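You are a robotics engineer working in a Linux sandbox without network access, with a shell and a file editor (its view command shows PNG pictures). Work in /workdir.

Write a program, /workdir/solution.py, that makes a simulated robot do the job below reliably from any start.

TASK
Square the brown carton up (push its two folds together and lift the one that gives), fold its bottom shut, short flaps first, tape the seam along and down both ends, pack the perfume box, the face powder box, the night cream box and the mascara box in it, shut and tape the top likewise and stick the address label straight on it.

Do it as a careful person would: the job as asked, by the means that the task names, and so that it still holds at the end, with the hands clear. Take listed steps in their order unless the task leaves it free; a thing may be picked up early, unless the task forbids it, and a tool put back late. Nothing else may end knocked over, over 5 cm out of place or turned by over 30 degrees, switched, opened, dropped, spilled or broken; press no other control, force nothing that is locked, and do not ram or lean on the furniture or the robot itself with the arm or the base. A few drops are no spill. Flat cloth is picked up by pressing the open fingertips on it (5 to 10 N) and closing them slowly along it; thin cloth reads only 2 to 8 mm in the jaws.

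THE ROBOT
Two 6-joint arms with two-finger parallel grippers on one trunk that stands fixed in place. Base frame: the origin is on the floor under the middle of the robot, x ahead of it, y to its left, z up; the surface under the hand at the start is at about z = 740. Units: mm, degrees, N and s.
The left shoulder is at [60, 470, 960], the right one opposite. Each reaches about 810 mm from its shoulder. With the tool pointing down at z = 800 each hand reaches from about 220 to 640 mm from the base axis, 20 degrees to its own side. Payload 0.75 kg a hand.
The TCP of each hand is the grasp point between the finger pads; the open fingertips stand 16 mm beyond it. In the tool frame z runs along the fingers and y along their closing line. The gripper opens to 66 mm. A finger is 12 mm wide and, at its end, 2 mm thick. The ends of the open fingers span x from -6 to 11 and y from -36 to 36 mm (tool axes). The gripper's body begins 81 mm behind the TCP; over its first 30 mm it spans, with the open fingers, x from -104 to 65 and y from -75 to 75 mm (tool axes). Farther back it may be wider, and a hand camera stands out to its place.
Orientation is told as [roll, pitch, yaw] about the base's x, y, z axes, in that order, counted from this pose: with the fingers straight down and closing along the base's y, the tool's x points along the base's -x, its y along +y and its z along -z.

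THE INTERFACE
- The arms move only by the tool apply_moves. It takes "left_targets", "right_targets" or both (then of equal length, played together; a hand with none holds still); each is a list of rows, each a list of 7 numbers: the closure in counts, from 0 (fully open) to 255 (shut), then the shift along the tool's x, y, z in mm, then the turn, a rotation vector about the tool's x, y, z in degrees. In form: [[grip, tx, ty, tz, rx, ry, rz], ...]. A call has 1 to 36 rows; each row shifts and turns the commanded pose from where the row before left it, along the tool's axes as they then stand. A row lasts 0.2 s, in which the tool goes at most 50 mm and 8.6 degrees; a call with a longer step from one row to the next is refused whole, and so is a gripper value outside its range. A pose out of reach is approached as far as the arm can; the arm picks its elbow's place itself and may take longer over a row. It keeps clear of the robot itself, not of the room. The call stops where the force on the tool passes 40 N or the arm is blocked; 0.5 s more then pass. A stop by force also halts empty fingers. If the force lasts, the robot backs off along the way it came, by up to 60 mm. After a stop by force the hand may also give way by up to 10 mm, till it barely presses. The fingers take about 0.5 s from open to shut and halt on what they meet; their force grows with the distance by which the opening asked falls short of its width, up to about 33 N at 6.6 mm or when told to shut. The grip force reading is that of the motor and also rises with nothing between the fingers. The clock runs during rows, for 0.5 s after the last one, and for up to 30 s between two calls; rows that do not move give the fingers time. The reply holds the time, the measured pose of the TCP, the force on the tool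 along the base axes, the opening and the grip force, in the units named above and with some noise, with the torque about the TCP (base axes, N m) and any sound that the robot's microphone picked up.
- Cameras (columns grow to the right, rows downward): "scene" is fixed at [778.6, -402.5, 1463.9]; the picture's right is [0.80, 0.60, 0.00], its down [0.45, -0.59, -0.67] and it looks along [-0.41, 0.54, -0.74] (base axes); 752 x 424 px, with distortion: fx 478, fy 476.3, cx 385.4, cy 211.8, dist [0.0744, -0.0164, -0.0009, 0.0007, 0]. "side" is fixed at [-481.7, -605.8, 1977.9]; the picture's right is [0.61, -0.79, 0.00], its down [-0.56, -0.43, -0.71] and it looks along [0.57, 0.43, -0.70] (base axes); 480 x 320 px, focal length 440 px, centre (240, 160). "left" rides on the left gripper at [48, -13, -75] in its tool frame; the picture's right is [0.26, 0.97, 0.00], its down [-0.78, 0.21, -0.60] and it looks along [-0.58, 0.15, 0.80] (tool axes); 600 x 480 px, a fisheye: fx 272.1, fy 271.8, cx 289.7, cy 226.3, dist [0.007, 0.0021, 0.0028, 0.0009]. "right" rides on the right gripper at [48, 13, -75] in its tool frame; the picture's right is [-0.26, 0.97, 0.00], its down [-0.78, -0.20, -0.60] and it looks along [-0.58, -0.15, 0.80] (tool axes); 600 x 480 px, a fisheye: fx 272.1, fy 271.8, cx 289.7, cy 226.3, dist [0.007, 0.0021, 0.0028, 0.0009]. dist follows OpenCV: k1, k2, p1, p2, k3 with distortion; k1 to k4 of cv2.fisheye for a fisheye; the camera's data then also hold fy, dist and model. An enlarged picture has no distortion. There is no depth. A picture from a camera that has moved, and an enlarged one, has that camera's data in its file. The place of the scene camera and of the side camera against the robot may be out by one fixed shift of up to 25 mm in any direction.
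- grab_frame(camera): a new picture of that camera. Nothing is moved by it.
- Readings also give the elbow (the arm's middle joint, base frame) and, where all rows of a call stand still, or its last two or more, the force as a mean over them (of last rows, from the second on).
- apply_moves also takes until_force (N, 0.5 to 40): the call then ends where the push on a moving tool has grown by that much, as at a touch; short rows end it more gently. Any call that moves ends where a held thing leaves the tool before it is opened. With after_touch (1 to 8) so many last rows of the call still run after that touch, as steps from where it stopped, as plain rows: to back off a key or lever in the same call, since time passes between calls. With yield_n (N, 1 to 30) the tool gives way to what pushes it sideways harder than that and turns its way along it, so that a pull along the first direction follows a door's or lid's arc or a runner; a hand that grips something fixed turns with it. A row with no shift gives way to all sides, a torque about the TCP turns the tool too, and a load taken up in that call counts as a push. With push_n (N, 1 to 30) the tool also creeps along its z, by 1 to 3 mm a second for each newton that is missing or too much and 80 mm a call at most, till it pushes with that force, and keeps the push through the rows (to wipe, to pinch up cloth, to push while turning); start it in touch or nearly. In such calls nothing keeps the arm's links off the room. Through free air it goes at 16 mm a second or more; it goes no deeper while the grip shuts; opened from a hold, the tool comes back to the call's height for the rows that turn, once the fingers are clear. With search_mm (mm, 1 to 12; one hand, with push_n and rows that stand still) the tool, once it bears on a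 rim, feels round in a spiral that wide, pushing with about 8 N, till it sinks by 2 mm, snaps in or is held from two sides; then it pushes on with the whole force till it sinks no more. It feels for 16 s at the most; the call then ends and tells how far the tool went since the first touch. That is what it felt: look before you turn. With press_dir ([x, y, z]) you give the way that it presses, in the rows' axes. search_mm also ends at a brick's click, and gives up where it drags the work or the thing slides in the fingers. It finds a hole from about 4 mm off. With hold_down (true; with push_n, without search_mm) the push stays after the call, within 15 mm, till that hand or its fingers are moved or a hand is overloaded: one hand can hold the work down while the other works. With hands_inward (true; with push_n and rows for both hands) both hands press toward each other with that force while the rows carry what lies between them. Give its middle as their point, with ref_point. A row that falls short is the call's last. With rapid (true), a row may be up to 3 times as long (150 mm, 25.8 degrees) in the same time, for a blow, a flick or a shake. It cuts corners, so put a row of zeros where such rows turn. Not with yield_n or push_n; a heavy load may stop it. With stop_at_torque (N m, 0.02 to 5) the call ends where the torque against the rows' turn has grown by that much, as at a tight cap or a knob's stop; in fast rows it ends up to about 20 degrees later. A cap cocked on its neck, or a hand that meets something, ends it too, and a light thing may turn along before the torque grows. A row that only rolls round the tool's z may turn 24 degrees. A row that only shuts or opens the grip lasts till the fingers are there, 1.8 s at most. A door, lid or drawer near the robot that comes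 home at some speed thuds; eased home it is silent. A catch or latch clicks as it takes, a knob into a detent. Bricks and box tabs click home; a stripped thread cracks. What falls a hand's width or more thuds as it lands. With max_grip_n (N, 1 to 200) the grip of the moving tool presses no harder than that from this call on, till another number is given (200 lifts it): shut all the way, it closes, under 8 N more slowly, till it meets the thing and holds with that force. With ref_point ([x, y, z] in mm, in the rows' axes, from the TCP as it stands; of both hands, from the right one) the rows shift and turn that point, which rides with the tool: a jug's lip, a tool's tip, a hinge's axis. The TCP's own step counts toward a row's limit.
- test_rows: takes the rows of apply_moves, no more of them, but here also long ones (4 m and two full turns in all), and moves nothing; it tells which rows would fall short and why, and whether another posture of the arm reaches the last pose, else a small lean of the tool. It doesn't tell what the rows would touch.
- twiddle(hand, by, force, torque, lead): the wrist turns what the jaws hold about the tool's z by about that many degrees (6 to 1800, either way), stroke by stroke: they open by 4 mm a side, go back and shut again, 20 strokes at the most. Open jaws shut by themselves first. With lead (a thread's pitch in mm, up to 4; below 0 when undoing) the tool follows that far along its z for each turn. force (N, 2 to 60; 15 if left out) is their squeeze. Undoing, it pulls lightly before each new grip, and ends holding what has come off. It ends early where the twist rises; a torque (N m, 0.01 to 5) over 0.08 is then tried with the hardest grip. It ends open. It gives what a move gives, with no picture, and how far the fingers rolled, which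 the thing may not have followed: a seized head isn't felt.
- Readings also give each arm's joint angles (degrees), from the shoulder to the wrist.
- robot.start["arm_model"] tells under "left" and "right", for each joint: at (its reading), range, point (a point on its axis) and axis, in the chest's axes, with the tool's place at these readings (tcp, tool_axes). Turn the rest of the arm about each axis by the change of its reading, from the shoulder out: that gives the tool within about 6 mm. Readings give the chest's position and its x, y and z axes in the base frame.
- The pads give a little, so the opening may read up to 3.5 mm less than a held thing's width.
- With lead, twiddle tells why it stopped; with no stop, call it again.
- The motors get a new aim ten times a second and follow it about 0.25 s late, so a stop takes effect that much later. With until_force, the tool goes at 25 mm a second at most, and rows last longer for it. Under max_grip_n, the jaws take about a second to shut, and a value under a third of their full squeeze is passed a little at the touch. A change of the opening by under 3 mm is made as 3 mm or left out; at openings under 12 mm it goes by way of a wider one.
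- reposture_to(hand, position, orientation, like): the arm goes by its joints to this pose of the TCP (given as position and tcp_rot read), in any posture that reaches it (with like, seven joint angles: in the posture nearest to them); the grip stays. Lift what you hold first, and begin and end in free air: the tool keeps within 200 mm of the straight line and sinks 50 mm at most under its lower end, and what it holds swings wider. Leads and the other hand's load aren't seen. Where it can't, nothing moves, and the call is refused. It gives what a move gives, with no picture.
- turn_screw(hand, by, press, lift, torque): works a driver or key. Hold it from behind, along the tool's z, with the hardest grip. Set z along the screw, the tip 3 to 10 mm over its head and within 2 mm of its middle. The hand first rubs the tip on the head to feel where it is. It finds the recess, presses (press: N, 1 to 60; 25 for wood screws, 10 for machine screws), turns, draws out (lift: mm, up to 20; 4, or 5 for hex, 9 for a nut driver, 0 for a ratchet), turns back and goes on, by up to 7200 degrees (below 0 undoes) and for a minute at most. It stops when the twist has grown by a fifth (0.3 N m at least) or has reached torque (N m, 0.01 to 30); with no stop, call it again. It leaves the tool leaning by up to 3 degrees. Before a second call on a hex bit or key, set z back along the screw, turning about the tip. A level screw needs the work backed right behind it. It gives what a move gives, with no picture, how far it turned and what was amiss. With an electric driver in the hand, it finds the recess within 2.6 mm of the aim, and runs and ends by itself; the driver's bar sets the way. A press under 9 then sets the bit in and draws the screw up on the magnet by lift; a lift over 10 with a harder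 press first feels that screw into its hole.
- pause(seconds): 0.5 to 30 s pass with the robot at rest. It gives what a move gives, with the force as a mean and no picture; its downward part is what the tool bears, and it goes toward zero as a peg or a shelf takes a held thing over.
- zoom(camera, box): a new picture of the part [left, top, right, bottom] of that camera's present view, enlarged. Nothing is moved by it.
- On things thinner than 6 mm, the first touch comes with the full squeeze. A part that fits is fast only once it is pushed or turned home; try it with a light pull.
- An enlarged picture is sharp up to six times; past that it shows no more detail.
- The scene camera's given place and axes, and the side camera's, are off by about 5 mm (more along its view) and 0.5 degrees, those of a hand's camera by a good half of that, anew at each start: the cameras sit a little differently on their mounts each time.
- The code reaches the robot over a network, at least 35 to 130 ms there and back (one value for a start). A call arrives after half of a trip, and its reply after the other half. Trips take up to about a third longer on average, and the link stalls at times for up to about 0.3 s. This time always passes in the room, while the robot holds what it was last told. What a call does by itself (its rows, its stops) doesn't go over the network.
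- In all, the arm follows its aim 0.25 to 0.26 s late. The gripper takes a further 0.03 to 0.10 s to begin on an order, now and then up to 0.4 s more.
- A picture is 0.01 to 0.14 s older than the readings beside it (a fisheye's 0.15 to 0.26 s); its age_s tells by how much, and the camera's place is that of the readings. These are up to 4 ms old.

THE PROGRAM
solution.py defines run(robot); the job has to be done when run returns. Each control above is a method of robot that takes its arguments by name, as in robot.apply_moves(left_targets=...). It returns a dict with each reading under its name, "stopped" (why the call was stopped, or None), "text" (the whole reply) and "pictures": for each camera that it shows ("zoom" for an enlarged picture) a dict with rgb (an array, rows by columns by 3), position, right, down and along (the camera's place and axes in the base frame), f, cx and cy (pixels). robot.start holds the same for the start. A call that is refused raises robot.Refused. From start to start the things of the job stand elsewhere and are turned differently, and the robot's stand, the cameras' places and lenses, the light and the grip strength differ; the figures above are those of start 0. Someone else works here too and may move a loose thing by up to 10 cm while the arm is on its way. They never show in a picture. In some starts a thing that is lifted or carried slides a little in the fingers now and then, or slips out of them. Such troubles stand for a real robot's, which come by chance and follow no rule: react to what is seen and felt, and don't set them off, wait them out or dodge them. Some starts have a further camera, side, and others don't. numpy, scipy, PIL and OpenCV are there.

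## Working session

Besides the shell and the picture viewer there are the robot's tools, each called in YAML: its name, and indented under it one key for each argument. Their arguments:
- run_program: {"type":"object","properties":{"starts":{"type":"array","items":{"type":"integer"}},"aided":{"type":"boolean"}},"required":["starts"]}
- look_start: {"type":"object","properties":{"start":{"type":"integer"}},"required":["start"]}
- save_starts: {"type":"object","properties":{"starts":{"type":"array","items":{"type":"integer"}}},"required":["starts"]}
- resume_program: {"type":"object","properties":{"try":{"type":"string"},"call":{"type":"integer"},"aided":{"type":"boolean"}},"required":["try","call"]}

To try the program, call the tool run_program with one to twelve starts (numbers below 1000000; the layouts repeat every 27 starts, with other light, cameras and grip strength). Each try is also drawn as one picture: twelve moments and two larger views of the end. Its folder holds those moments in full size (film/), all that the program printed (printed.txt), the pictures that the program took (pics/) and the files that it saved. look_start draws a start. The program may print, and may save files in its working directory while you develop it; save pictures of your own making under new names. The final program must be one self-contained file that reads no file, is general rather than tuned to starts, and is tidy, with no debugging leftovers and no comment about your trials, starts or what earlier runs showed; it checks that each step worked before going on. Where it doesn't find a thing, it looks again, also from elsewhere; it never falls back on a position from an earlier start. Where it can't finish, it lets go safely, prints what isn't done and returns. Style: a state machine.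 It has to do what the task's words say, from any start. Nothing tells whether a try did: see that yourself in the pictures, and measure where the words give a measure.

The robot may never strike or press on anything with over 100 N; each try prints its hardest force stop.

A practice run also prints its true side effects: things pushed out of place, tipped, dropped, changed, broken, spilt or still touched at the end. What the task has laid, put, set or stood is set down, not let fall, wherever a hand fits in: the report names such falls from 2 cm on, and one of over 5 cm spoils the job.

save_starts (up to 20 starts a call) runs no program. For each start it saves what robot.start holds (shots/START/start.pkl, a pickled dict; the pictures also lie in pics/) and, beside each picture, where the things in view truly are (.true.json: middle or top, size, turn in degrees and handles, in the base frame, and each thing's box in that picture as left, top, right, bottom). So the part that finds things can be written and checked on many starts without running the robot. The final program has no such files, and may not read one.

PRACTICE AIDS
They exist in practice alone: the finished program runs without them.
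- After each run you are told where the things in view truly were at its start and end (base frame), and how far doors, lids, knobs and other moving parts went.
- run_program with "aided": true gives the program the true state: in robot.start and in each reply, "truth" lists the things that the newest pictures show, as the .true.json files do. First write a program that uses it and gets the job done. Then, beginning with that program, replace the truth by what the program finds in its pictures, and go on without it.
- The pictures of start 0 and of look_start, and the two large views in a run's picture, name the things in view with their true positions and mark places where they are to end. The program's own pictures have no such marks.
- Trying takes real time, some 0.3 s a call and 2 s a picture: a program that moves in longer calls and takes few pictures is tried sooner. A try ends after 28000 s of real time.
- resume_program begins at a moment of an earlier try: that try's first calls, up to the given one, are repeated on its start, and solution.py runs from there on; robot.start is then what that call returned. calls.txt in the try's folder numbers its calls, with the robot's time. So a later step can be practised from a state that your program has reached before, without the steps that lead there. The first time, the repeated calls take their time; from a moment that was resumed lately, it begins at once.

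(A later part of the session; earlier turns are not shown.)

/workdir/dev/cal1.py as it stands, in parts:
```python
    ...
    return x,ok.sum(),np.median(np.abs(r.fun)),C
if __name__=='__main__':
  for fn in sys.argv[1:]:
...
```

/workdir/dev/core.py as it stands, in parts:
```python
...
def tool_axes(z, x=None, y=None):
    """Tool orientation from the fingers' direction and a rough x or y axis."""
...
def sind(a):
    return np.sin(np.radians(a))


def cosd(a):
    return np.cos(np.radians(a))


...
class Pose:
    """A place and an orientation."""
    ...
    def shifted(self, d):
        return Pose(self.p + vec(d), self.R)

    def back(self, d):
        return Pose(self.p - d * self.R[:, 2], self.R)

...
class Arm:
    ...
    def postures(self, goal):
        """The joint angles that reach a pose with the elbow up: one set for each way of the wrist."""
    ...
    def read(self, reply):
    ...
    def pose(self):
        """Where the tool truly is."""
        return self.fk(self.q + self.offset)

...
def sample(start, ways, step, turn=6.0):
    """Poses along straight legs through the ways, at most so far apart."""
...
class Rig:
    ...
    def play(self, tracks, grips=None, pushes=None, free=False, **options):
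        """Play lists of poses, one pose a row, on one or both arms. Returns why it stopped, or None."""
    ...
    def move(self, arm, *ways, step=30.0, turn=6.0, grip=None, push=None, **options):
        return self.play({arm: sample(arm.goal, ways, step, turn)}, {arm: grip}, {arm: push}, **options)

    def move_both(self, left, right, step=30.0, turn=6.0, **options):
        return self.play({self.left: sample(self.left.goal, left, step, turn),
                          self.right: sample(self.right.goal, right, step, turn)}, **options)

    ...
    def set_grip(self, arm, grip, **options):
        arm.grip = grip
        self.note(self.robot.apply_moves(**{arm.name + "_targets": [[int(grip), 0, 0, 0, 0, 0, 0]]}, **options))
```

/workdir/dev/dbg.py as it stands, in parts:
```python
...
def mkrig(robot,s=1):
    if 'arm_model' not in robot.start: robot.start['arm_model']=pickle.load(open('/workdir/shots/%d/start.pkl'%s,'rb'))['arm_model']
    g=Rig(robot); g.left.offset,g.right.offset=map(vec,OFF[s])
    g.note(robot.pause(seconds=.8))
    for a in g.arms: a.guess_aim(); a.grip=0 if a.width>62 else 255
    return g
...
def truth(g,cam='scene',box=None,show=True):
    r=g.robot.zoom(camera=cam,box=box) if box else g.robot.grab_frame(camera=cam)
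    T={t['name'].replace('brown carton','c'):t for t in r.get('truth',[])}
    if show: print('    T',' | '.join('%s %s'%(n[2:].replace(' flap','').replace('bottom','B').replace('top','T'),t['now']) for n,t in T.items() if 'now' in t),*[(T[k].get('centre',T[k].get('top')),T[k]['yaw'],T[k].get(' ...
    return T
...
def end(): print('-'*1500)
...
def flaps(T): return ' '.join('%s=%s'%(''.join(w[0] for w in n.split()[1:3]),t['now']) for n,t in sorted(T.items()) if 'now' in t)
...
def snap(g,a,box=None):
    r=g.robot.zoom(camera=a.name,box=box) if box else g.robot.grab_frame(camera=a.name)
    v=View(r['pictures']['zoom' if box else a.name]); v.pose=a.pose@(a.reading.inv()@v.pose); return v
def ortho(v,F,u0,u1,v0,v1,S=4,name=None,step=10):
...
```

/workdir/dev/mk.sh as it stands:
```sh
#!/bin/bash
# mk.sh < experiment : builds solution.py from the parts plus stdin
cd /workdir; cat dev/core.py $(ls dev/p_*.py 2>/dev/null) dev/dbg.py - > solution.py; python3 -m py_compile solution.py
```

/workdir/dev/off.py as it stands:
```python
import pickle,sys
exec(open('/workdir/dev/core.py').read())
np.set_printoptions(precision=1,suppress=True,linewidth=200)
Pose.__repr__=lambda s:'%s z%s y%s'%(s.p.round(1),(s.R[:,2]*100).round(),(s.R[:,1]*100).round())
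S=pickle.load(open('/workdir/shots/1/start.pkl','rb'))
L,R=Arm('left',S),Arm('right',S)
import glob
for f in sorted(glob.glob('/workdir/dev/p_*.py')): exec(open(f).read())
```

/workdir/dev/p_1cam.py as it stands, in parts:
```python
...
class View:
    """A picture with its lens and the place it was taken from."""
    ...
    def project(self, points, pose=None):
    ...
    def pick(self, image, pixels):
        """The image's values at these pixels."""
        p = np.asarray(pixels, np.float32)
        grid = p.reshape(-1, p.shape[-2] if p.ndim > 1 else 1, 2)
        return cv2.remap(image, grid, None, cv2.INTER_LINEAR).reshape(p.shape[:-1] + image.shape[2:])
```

View /workdir/v/a.png

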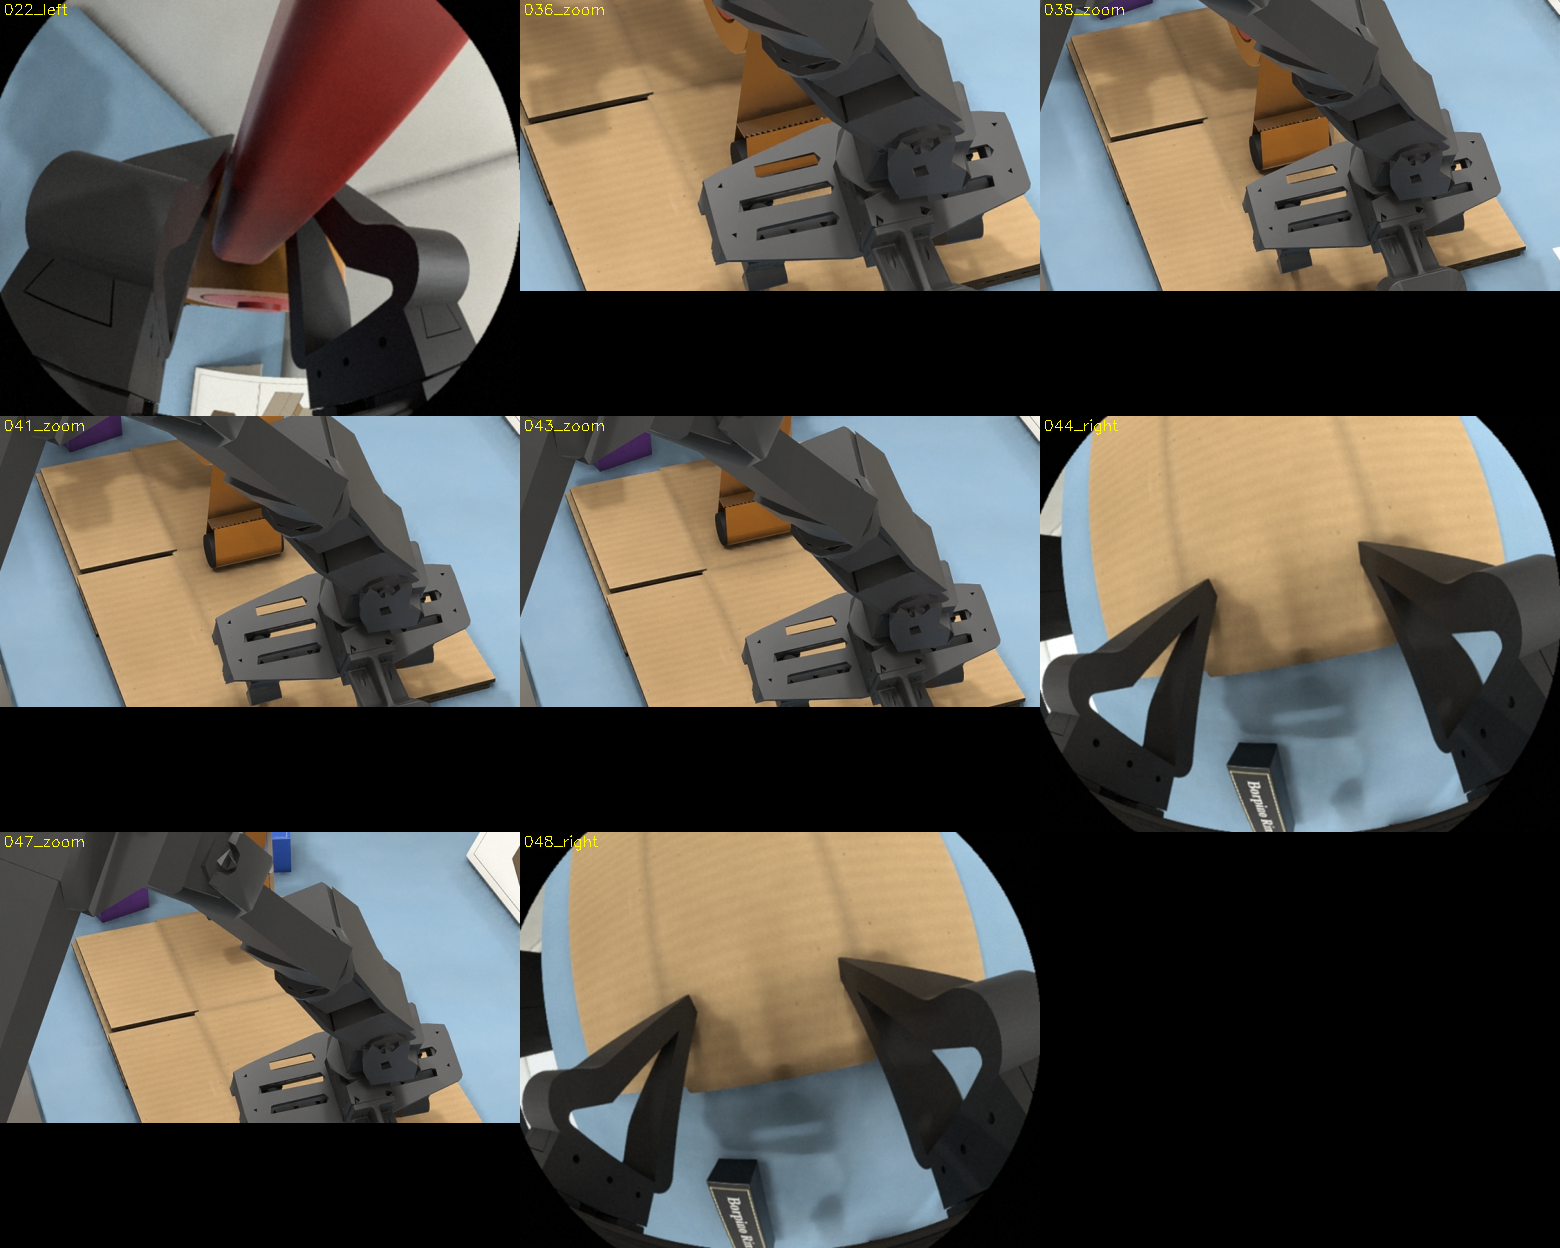

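```bash
cd /workdir
for r in 012 014 022 024; do echo == $r; sed -n '/^def run/,$p' runs/${r}_start1/solution.py; grep -v '^----' runs/${r}_start1/printed.txt | tail -8 | cut -c1-250; tail -3 runs/${r}_start1/calls.txt; done
```

```text
== 012
def run(robot):
    g=mkrig(robot); L,R=g.arms
    box=[170,110,470,330]
    # contact corner of the fingertip: tool (-6,0,16)
    def tl(y,z,t): return Pose((395,y,z),tool_axes((0,-sind(t),-cosd(t)),y=(1,0,0)))@Pose((6,0,-16))
    def tr(y,z,t): return Pose((395,y,z),tool_axes((0,sind(t),-cosd(t)),y=(-1,0,0)))@Pose((6,0,-16))
    g.move_both([tl(215,860,0)],[tr(-145,860,0)],free=True)
    for a,za,b,zb in((25,749,0,746),(25,749,-12,743),(12,745,12,749.5)):
        T=truth(g,'scene',box,0); y0=T['c left wall']['centre'][1]+70
        l0=tl(y0+10,za,a); r0=tr(y0-350,zb,b)
        g.move_both([l0.shifted((0,0,40)),l0.shifted((0,0,15))],[r0.shifted((0,0,40)),r0.shifted((0,0,15))],step=15,free=True)
        g.move_both([l0],[r0],step=5)
        l1=l0.shifted((0,-11,0)); r1=r0.shifted((0,11,0))
        g.move_both([l1],[r1],step=4)
        for F,dz in((10,0),(20,0),(28,0),(28,8),(28,16),(28,30),(28,50)):
            P={L:((0,-F,-3),(-6,0,14)),R:((0,F,0),(-6,0,14))}
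            s=g.play({L:[l1]*3,R:sample(R.goal,[r1.shifted((0,dz*dz/680,dz))],4)+[r1.shifted((0,dz*dz/680,dz))]*2},pushes=P)
            T=truth(g,'scene',box,0); print(a,b,F,dz,s,L.pose.p-l1.p,R.pose.p-r1.p,L.force,R.force,[(T[k]['now'],T[k]['centre'][2]) for k in('c left wall','c right wall') if k in T])
            if s or T['c right wall']['now']>4: end(); return
        g.play({L:[l1]*8,R:sample(R.goal,[r1],7)},pushes={L:((0,-5,0),(-6,0,14)),R:((0,5,0),(-6,0,14))})
        g.move_both([l0,l0.shifted((0,0,40))],[r0,r0.shifted((0,0,40))],step=10)
    end()
25 0 28 16 None [ 1.2 -4.6  1.6] [ 0.1  2.6 13.5] [-3.7 28.1  8.3] [  1.1 -24.5  -3.3] [(2.0, 751.0), (2.0, 755.0)]
25 0 28 30 None [ 1.3 -4.5  1.6] [ 0.2  3.9 29.3] [-4.  27.9  9.6] [  0.7 -23.1  -2.4] [(2.0, 754.0), (2.0, 768.0)]
25 0 28 50 None [ 1.5 -4.5  1.7] [ 1.6  7.5 51.7] [-3.9 26.  11.7] [  0.7 -22.3  -1. ] [(2.1, 758.0), (2.0, 784.0)]
25 -12 10 0 None [ 0.  -0.8 -0.8] [0.2 1.6 0.4] [-2.2  8.5  3.4] [ -3.4 -11.8   1.6] [(2.0, 749.0), (2.0, 744.0)]
25 -12 20 0 None [ 0.  -0.6 -0.9] [0.2 2.  0.2] [-3.5 19.5  3.8] [ -1.1 -19.8   2.8] [(2.0, 749.0), (2.0, 744.0)]
25 -12 28 0 None [-0.1 -0.5 -1. ] [0.3 2.  0.1] [-3.6 27.4  2.7] [ -1.  -27.2   1.9] [(2.0, 749.0), (2.0, 744.0)]
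25 -12 28 8 None [ 0.2 -0.4 -0.9] [-0.1  2.2  3.8] [-2.9 26.9  2.4] [  2.5 -23.6  -3.5] [(3.4, 751.0), (3.4, 745.0)]
25 -12 28 16 None [ 0.4 -0.1 -0.8] [ 1.   3.8 14.5] [-3.1 26.9  2.2] [  2.1 -23.   -2.2] [(7.7, 756.0), (7.7, 751.0)]
34 35.9 s zoom
35 37.5 s apply_moves
36 37.6 s zoom
== 014
def run(robot):
    print(list(robot.start.keys()))
    g=mkrig(robot); L,R=g.arms
    box=[170,110,470,330]
    def tr(y,z,t): return Pose((395,y,z),tool_axes((0,sind(t),-cosd(t)),y=(-1,0,0)))@Pose((6,0,-16))
    l1=L.pose; tip=R.pose@(-6,0,16); print(tip, L.pose@(-6,0,16))
    T=truth(g,'scene',box); c=vec(T['c right wall']['pivot']); 
    r=np.hypot(*(tip-c)[1:]); print('r',r,c)
    def arc(a): return tr(c[1]-r*cosd(a+0),c[2]+r*sind(a+0),-12+min(a,60)*.5)
    a0=np.degrees(np.arctan2(tip[2]-c[2],c[1]-tip[1])); print(a0)
    for a,F in ((12,20),(20,12),(30,8),(45,6),(60,5),(75,3),(90,2),(100,1)):
        P={L:((0,-F,-3),(-6,0,14)),R:((0,F,0),(-6,0,14))}
        s=g.play({L:[l1],R:[arc(x) for x in np.linspace(a0,a,6)[1:]]+[arc(a)]},pushes=P); a0=a
        print(a,F,s,L.pose.p-l1.p,R.pose.p-arc(a).p,L.force,R.force); T=truth(g,'scene',box)
    end()
60 5 None [-0.  -0.5  0.1] [-4.1  9.  10.9] [-0.5  7.3  6.3] [ 1.2 -0.8 -1. ]
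    T left wall 63.7 | right wall 63.7 | left B 0.0 | left T 0.0 | back wall 116.3 | right B -0.0 | right T -0.0 | back B 0.0 | front B 0.2 ([397.0, 106.0, 745.0], -90.0, 2) ([356.0, 107.0, 816.0], -90.0, None)
75 3 None [ 0.  -0.3  0. ] [-4.   6.6 11.8] [1.7 3.9 5.5] [-4.5 -7.7  0.3]
    T left wall 76.0 | right wall 76.0 | left B 0.0 | left T 0.0 | back wall 104.0 | right B -0.0 | right T -0.0 | back B 0.0 | front B 0.2 ([398.0, 106.0, 748.0], -90.0, 2) ([357.0, 108.0, 819.0], -90.0, None)
90 2 None [ 0.4 -0.5  0.4] [ 11.1 -10.1   8. ] [ 0.5  7.4 11.3] [ -4.8 -15.1   0.7]
    T left wall 85.0 | right wall 85.0 | left B 0.0 | left T 0.0 | back wall 95.0 | right T -0.0 | right B -0.0 | back T 0.0 | front B 0.3 ([396.0, 103.0, 745.0], -90.0, 2) ([357.0, 106.0, 817.0], -90.0, None)
100 1 None [3.  2.9 0.5] [10.1 -7.9 10. ] [1.1 7.4 6.3] [ -4.2 -13.7   0.1]
    T left wall 94.4 | right wall 94.4 | left B 2.5 | left T 0.0 | right T -0.0 | back wall 85.6 | right B -0.0 | back T 0.0 | front B 0.3 ([394.0, 106.0, 745.0], -92.0, 2) ([354.0, 109.0, 817.0], -92.0, None)
52 52.5 s zoom
53 54.3 s apply_moves
54 54.4 s zoom
== 022
def run(robot):
    g=mkrig(robot); L,R=g.arms
    box=[170,60,500,330]
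    g.swing(L,vec(20,0,90,0,80,20),grip=0)
    T=truth(g,'scene',box,0); print(flaps(T)); f=T['c right bottom flap']
    c=vec(f['centre']); h=vec(f['pivot']); u=unit(h-c); d=unit(f['axis']); d*=-np.sign(d[2]); n=cross(u,d); w=cross(EZ,u)
    z=cosd(52)*u+sind(52)*d
    G=Pose(c-u*12+d*0,tool_axes(z,x=-u))
    q=R.postures(G.back(110)); print(G,q,R.postures(G),R.q)
    g.move(R,R.goal.shifted((-40,-60,0)))
    g.swing(R,q[0],grip=150); print(R.q,R.q_goal)
    g.move(R,G.back(60),free=True); T=truth(g,'scene',box,0);T=truth(g,'right',None,0)
    g.move(R,G,step=12); g.set_grip(R,255); show(g,'grip',[R]); T=truth(g,'scene',box,0); print(flaps(T))
    G1=G.shifted((0,0,60)); g.move(R,G1,step=10);T=truth(g,'scene',box,0); print(flaps(T))
    G2=G1.shifted((0,0,70)); g.move(R,G2,step=10);T=truth(g,'scene',box,0); print(flaps(T))
    for a in (30,60,90):
        print(R.postures(G2.turned(w*a,G2.p)))
        g.move(R,G2.turned(w*a,G2.p),step=15,turn=5);T=truth(g,'scene',box,0); print(a,flaps(T),R.pose,R.q)
    end()
bb=0.0 bt=0.0 bw=147.1 fb=0.2 lb=1.4 lw=32.9 rb=-0.7 rt=0.4 rw=32.9
bb=0.0 bt=0.0 bw=147.4 fb=0.2 lb=1.4 lw=32.6 rb=-0.7 rt=0.4 rw=32.6
[array([ 52.4,  10.3, 116.4,  41.2,  16.5,  42.7]), array([  52.4,   10.3,  116.4, -138.8,  -16.5, -137.3])]
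30 bb=0.0 bt=0.0 bw=143.5 fb=0.2 lb=1.4 lw=36.5 rb=-1.6 rt=0.4 rw=36.5 [324.4 -66.3 916.4] z[ 25.  62. -75.] y[35. 66. 67.] [  53.5   10.   116.9 -142.2  -17.5 -129.8]
[array([ 43.8,  18.6, 101.8,  46.2,  49.3,  52.3]), array([  43.8,   18.6,  101.8, -133.8,  -49.3, -127.7])]
60 bb=-1.8 bt=-2.0 bw=143.7 fb=0.2 lb=1.4 lw=36.3 rb=0.7 rt=4.6 rw=36.3 [340.6 -68.2 926.9] z[-12.  62. -78.] y[60. 67. 44.] [  43.4   17.8  101.2 -136.1  -50.  -124.5]
[array([37.9, 31.5, 87.4, 54.2, 76.4, 63.8]), array([  37.9,   31.5,   87.4, -125.8,  -76.4, -116.2])]
90 bb=-0.8 bt=-0.3 bw=149.7 fb=0.6 lb=1.0 lw=30.3 rb=1.1 rt=0.4 rw=30.3 [324.6 -65.5 916.9] z[-53.  58. -62.] y[73. 68.  0.] [  38.8   31.2   87.7 -127.8  -77.7 -110.5]
110 131.9 s apply_moves
111 133.1 s pause
112 133.2 s zoom
== 024
def run(robot):
    g=mkrig(robot); L,R=g.arms
    box=[170,60,500,330]
    T=truth(g,'scene',box,0); print(flaps(T)); f=T['c right bottom flap']
    u=unit(vec(T['c right wall']['centre'])-vec(f['pivot']))
    G2=Pose((330,-60,1010),R.goal.R)
    ax=unit(cross(u,-EZ)); ang=np.degrees(np.arccos(-u[2]))
    print(go(g,R,G2.turned(ax*ang/2,G2.p)))
    G3=G2.turned(ax*ang,G2.p); print(go(g,R,G3));T=truth(g,'scene',box,0); print(flaps(T),R.pose,R.q)
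    d=unit(T['c right bottom flap']['axis']); print(d); d*=np.sign(d[0])
    yaw=np.degrees(np.arctan2(d[1],d[0])); G4=G3.turned(-yaw*EZ,G3.p); G4=Pose((350,-20,1000),G4.R); print(R.postures(G4))
    go(g,R,G4); g.move(R,G4.shifted((0,0,-55)),step=8);T=truth(g,'scene',box,0); print(flaps(T),R.pose,R.q,R.force)
    print({k:(t['pivot'],t['centre']) for k,t in T.items() if 'pivot' in t})
    end()
  File "solution.py", line 360, in run
    go(g,R,G4); g.move(R,G4.shifted((0,0,-55)),step=8);T=truth(g,'scene',box,0); print(flaps(T),R.pose,R.q,R.force)
    ~~^^^^^^^^
  File "solution.py", line 347, in go
    if not qs: raise Trouble('no posture %s'%P)
               ^^^^^^^^^^^^^^^^^^^^^^^^^^^^^^^^
<run_path>.Trouble: no posture [ 350.  -20. 1000.] z[-75.   4. -66.] y[  2. 100.   4.]
107 129.4 s apply_moves
108 131.8 s apply_moves
109 131.9 s zoom
```

View /workdir/runs/024_start1/film.png

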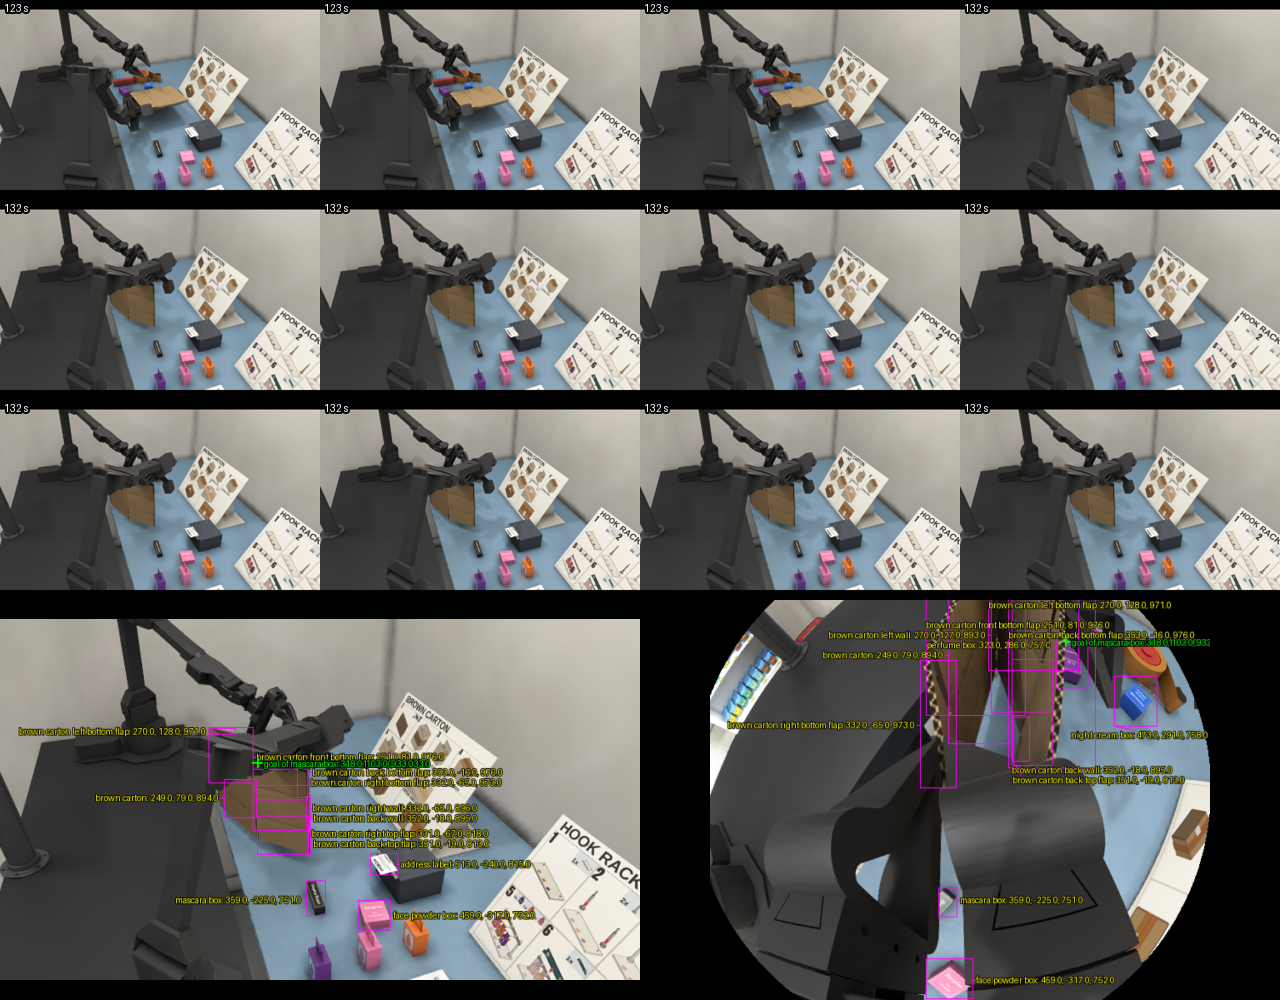

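```bash
cd /workdir; cat >> dev/dbg.py <<'E'
def TT(g,cams=('scene','side')):
    """truth from several cameras merged"""
    T={}
    for c in cams:
        try: T.update(truth(g,c,[100,0,600,400] if c=='scene' else [60,20,420,300] if c=='side' else None,0))
        except g.robot.Refused: pass
    return T
def walls(T):
    return {k[2:]:(t['centre'],t.get('now')) for k,t in T.items() if k=='c' or k.endswith('wall')}
E
dev/mk.sh <<'E'
def run(robot):
    g=mkrig(robot); L,R=g.arms
    T=TT(g); print(flaps(T),walls(T),R.pose,L.pose)
    G=Pose(R.pose.p+(100,-10,0),R.pose.R); print(R.postures(G),R.q)
    g.move(R,G,step=12); T=TT(g); print(flaps(T),walls(T))
    zc=np.mean([T[k]['centre'][2] for k in('c','c back wall','c left wall','c right wall') if k in T])
    G=G.shifted((0,0,856-zc-2)); g.move(R,G,step=6); T=TT(g); print(flaps(T),walls(T))
    g.set_grip(R,200); g.set_grip(R,120); g.move(R,G.back(60),G.back(60).shifted((-30,-120,60)),step=12); T=TT(g); print(flaps(T),walls(T))
    print({k:(t['pivot'],t['centre']) for k,t in T.items() if 'pivot' in t})
    end()
E
```

```text
(no output)
```

resume_program:
  try: "024_start1"
  call: 109
  aided: true

```text
start 1: the program crashed; ended at 140 s after 11 calls; force stops 0; side effects: pc carton right bottom is still touched; picture: runs/030_start1/film.png
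truly, at the start (base frame, mm): perfume box middle [323.0, 280.0, 757.0], turned 13.0 degrees; brown carton inside top [355.0, 105.0, 813.0], turned -90.0 degrees; face powder box middle [459.0, -317.0, 752.0], turned -10.0 degrees; night cream box middle [473.0, 291.0, 758.0], turned 164.0 degrees; mascara box middle [359.0, -225.0, 751.0], turned 175.0 degrees; address label middle [513.0, -240.0, 815.0], turned -90.0 degrees; brown carton left bottom flap middle [318.0, 135.0, 748.0], turned to 0.0 degrees (shut 90.0, open 0.0); brown carton front bottom flap middle [314.0, 105.0, 742.0], turned to 0.0 degrees (shut 90.0, open 0.0); brown carton left wall middle [395.0, 135.0, 748.0], turned to 2.0 degrees (shut 90.0, open 0.0); brown carton back bottom flap middle [314.0, -35.0, 751.0], turned to 0.0 degrees (shut 90.0, open 0.0); brown carton right bottom flap middle [318.0, -65.0, 744.0], turned to -0.0 degrees (shut 90.0, open 0.0); brown carton left top flap middle [472.0, 135.0, 748.0], turned to 0.0 degrees (shut 90.0, open 0.0); brown carton front top flap middle [476.0, 105.0, 742.0], turned to 0.0 degrees (shut 90.0, open 0.0); brown carton back wall middle [395.0, -35.0, 751.0], turned to 178.0 degrees (shut 90.0, open 0.0); brown carton right wall middle [395.0, -65.0, 744.0], turned to 2.0 degrees (shut 90.0, open 0.0); brown carton back top flap middle [476.0, -35.0, 751.0], turned to 0.0 degrees (shut 90.0, open 0.0)
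truly, at the end (base frame, mm): brown carton middle [305.0, 17.0, 856.0], turned -50.0 degrees; perfume box middle [323.0, 286.0, 757.0], turned 15.0 degrees; brown carton inside top [360.0, 63.0, 896.0], turned -50.0 degrees; face powder box middle [459.0, -317.0, 752.0], turned -10.0 degrees; night cream box middle [473.0, 291.0, 758.0], turned 164.0 degrees; mascara box middle [359.0, -225.0, 751.0], turned 175.0 degrees; address label middle [513.0, -240.0, 815.0], turned -90.0 degrees; brown carton right bottom flap middle [437.0, -81.0, 934.0], turned to 1.2 degrees (shut 90.0, open 0.0); brown carton back bottom flap middle [442.0, -23.0, 938.0], turned to -0.5 degrees (shut 90.0, open 0.0); brown carton right wall middle [437.0, -82.0, 856.0], turned to 32.3 degrees (shut 90.0, open 0.0); brown carton left bottom flap middle [310.0, 74.0, 934.0], turned to 1.1 degrees (shut 90.0, open 0.0); brown carton front bottom flap middle [305.0, 17.0, 938.0], turned to -0.2 degrees (shut 90.0, open 0.0); brown carton back wall middle [442.0, -24.0, 856.0], turned to 147.7 degrees (shut 90.0, open 0.0); brown carton left wall middle [310.0, 75.0, 856.0], turned to 32.3 degrees (shut 90.0, open 0.0); brown carton right top flap middle [437.0, -82.0, 779.0], turned to 0.4 degrees (shut 90.0, open 0.0); brown carton back top flap middle [441.0, -24.0, 775.0], turned to 0.4 degrees (shut 90.0, open 0.0)
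truly, parts that move: brown carton left bottom flap turns from 90 (shut) to 0 (open) degrees: 0 at the start, -2.2 to 1.4 on the way, 1.1 at the end; brown carton front bottom flap turns from 90 (shut) to 0 (open) degrees: 0 at the start, -0.2 to 0.2 on the way, -0.2 at the end; brown carton left wall turns from 90 (shut) to 0 (open) degrees: 2 at the start, 2 to 32.6 on the way, 32.3 at the end; brown carton back bottom flap turns from 90 (shut) to 0 (open) degrees: 0 at the start, -0.5 to 0.4 on the way, -0.5 at the end; brown carton right bottom flap turns from 90 (shut) to 0 (open) degrees: -0 at the start, -2.2 to 1.2 on the way, 1.2 at the end; brown carton left top flap turns from 90 (shut) to 0 (open) degrees: 0 at the start, 0 to 0 on the way, 0 at the end; brown carton front top flap turns from 90 (shut) to 0 (open) degrees: 0 at the start, 0 to 0 on the way, 0 at the end; brown carton back wall turns from 90 (shut) to 0 (open) degrees: 178 at the start, 147.4 to 178 on the way, 147.7 at the end
bb=0.4 bt=0.0 bw=153.6 fb=0.2 lb=1.0 lw=26.4 rb=-1.8 rt=0.4 rw=26.4 {'': ([254.0, 75.0, 885.0], None), 'right wall': ([337.0, -69.0, 896.0], 26.4), 'back wall': ([357.0, -22.0, 894.0], 153.6), 'left wall': ([275.0, 122.0, 883.0], 26.4)} [ 328.9  -60.5 1011.3] z[-51.  55. -66.] y[71. 70.  4.] [ 389.    43.5 1009.6] z[ 54. -70. -47.] y[-39.  28. -87.]
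[array([31.7, 44.4, 43.4, 48.1, 99.8, 81.3]), array([  31.7,   44.4,   43.4, -131.9,  -99.8,  -98.7])] [  39.8   25.2   76.8 -132.9  -86.5  -98.8]
bb=0.4 bt=0.0 bw=166.4 fb=0.2 lb=-2.2 lw=13.6 rb=-2.2 rt=0.4 rw=13.6 {'': ([277.0, 77.0, 885.0], None), 'right wall': ([399.0, -40.0, 892.0], 13.6), 'back wall': ([393.0, -2.0, 892.0], 166.4), 'left wall': ([271.0, 115.0, 884.0], 13.6)}
bb=-0.4 bt=0.4 bw=165.5 fb=-0.2 lb=1.1 lw=14.5 rb=0.3 rt=0.4 rw=14.5 {'': ([326.0, 61.0, 856.0], None), 'right wall': ([429.0, -73.0, 856.0], 14.5), 'back wall': ([430.0, -34.0, 856.0], 165.5), 'left wall': ([327.0, 100.0, 856.0], 14.5)}
Traceback (most recent call last):
  File "solution.py", line 449, in run
    g.set_grip(R,200); g.set_grip(R,120); g.move(R,G.back(60),G.back(60).shifted((-30,-120,60)),step=12); T=TT(g); print(flaps(T),walls(T))
                                          ~~~~~~^^^^^^^^^^^^^^^^^^^^^^^^^^^^^^^^^^^^^^^^^^^^^^^^^^^^^^^^
  File "solution.py", line 285, in move
    return self.play({arm: sample(arm.goal, ways, step, turn)}, {arm: grip}, {arm: push}, **options)
           ~~~~~~~~~^^^^^^^^^^^^^^^^^^^^^^^^^^^^^^^^^^^^^^^^^^^^^^^^^^^^^^^^^^^^^^^^^^^^^^^^^^^^^^^^
  File "solution.py", line 269, in play
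    rows = {arm: arm.rows(padded(track), padded((grips or {}).get(arm)), padded((pushes or {}).get(arm)))
                 ~~~~~~~~^^^^^^^^^^^^^^^^^^^^^^^^^^^^^^^^^^^^^^^^^^^^^^^^^^^^^^^^^^^^^^^^^^^^^^^^^^^^^^^^
  File "solution.py", line 201, in rows
    raise Trouble("the %s arm does not reach %s" % (self.name, goal.p.round()))
<run_path>.Trouble: the right arm does not reach [ 459. -103. 1017.]
```

```bash
cd /workdir; cat > dev/layouts.py <<'E'
import json,glob,numpy as np,cv2
def things(s):
    T={}
    for f in sorted(glob.glob('/workdir/shots/%d/pics/*.true.json'%s)):
        for t in json.load(open(f))['things']: T[t['name'].replace('brown carton','c')]=t
    return T
if __name__=='__main__':
    exec(open('/workdir/dev/off.py').read())
    tiles=[]
    for s in range(27):
        T=things(s); S_=pickle.load(open('/workdir/shots/%d/start.pkl'%s,'rb')); v=View(S_['pictures']['scene'])
        k=2.6; ys,xs=np.meshgrid(np.arange(600,-500,-k),np.arange(850,130,-k))
        im=v.pick(v.rgb,v.project(np.stack([xs,ys,0*xs+745],-1))).copy()
        P=lambda x,y:(int((600-y)/k),int((850-x)/k))
        for n,t in T.items():
            if 'size' in t and 'centre' in t:
                c=t['centre'];a=np.radians(t['yaw']);u=np.array([np.cos(a),np.sin(a)]);w=np.array([-u[1],u[0]])
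                pts=[P(*(np.array(c[:2])+i*u*t['size'][0]/2+j*w*t['size'][1]/2)) for i,j in((1,1),(1,-1),(-1,-1),(-1,1))]
                cv2.polylines(im,[np.array(pts)],True,(255,0,0),1)
        for x in (300,400,500,600): cv2.line(im,P(x,600),P(x,580),(0,0,0),1)
        cv2.drawMarker(im,P(450,60),(0,0,0),0,10)
        cv2.putText(im,str(s),(3,16),0,.6,(255,255,0),2); tiles.append(im[...,::-1])
    tiles.append(0*tiles[0])
    cv2.imwrite('/workdir/v/layouts.png',np.vstack([np.hstack(tiles[i:i+4]) for i in range(0,28,4)]))
E
python3 dev/layouts.py
```

```text
(no output)
```

View /workdir/v/layouts.png

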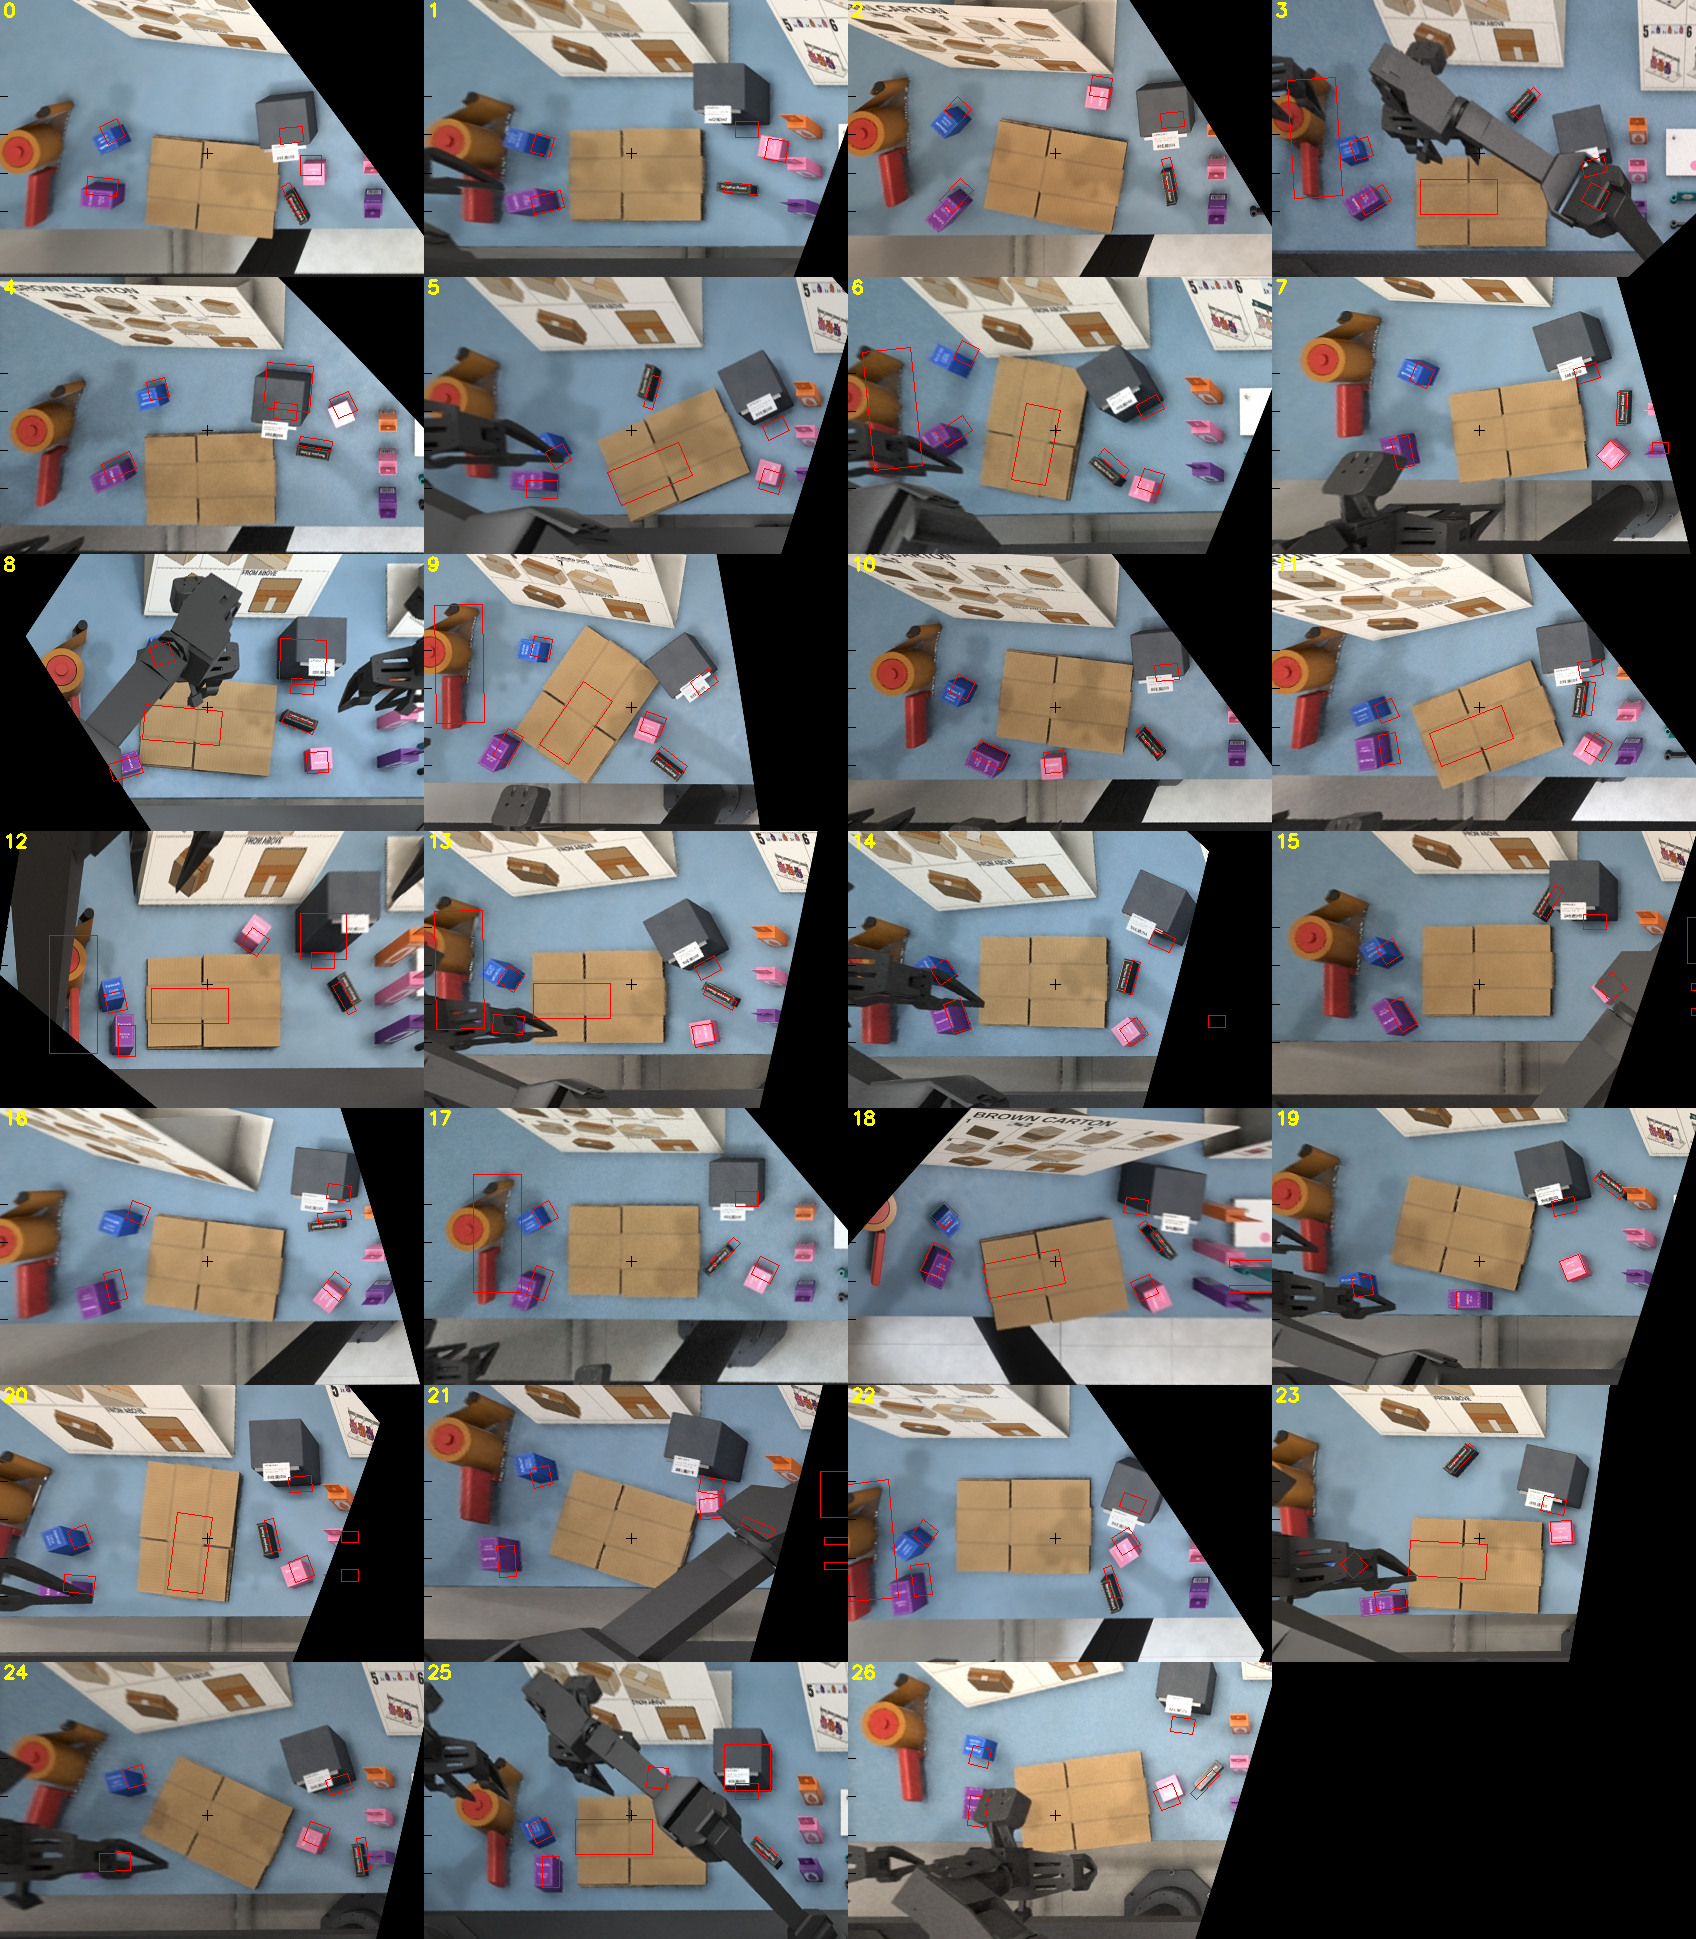

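```bash
cd /workdir
dev/mk.sh <<'E'
def run(robot):
    g=mkrig(robot); L,R=g.arms
    box=[170,110,470,330]; C=(-6,0,16)
    def tl(y,z,t): return Pose((395,y,z),tool_axes((0,-sind(t),-cosd(t)),y=(1,0,0)))@Pose((6,0,-16))
    def tr(y,z,t): return Pose((395,y,z),tool_axes((0,sind(t),-cosd(t)),y=(-1,0,0)))@Pose((6,0,-16))
    g.set_grip(L,255); g.set_grip(R,255)
    g.move_both([tl(215,860,0)],[tr(-145,860,0)],free=True)
    for a,hl,b,hr in((22,0,22,0),(22,0,22,4.5),(22,0,35,0),(22,0,35,2.5),(35,0,35,2.5),(10,0,22,4.5),(22,2,22,6),(22,0,22,2.5),(0,0,0,0)):
        T=truth(g,'scene',box,0); y0=T['c left wall']['centre'][1]+70
        l0=tl(y0+8,740+11*sind(a),a); r0=tr(y0-348,740+11*sind(b),b)
        g.move_both([l0.shifted((0,0,40)),l0.shifted((0,0,12))],[r0.shifted((0,0,40)),r0.shifted((0,0,12))],step=15,free=True)
        g.play({L:sample(L.goal,[l0],4)+[l0]*2,R:sample(R.goal,[r0],4)+[r0]*2},pushes={L:((0,0,-8),C),R:((0,0,-8),C)})
        zl,zr=(L.pose@C)[2],(R.pose@C)[2]
        l1=tl(y0,zl+hl,a); r1=tr(y0-340,zr+hr,b)
        dl,dr=-2*(hl==0),-2*(hr==0)
        g.play({L:sample(L.goal,[l1.shifted((0,6,0)),l1],3),R:sample(R.goal,[r1.shifted((0,-6,0)),r1],3)},pushes={L:((0,0,dl),C),R:((0,0,dr),C)})
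        print(a,hl,b,hr,'touch',round(zl-740,1),round(zr-740,1))
        for F in (8,16,22,28):
            s=g.play({L:[l1]*3,R:[r1]*3},pushes={L:((0,-F,dl),C),R:((0,F,dr),C)})
            T=truth(g,'scene',box,0); w=[(T[k]['now'],T[k]['centre'][2]) for k in('c left wall','c right wall') if k in T]
            print('   ',F,s or '',(L.pose@C-(395,y0,zl))[1:],(R.pose@C-(395,y0-340,zr))[1:],L.force[1:],R.force[1:],w)
            if s or w[0][0]>3: break
        g.play({L:[l1]*2,R:[r1]*2})
        g.move_both([l1.shifted((0,8,5)),l1.shifted((0,8,60))],[r1.shifted((0,-8,5)),r1.shifted((0,-8,60))],step=15)
        T=truth(g,'scene',box,0); print('    rest',T['c left wall']['now'])
        if T['c left wall']['now']>2.3:
            p=tl(y0-200,750,0); g.move(L,p.shifted((0,0,60)),p,step=20,push=((0,0,-5),C)); g.move(L,p.shifted((0,0,60)))
    end()
E
```

```text
(no output)
```

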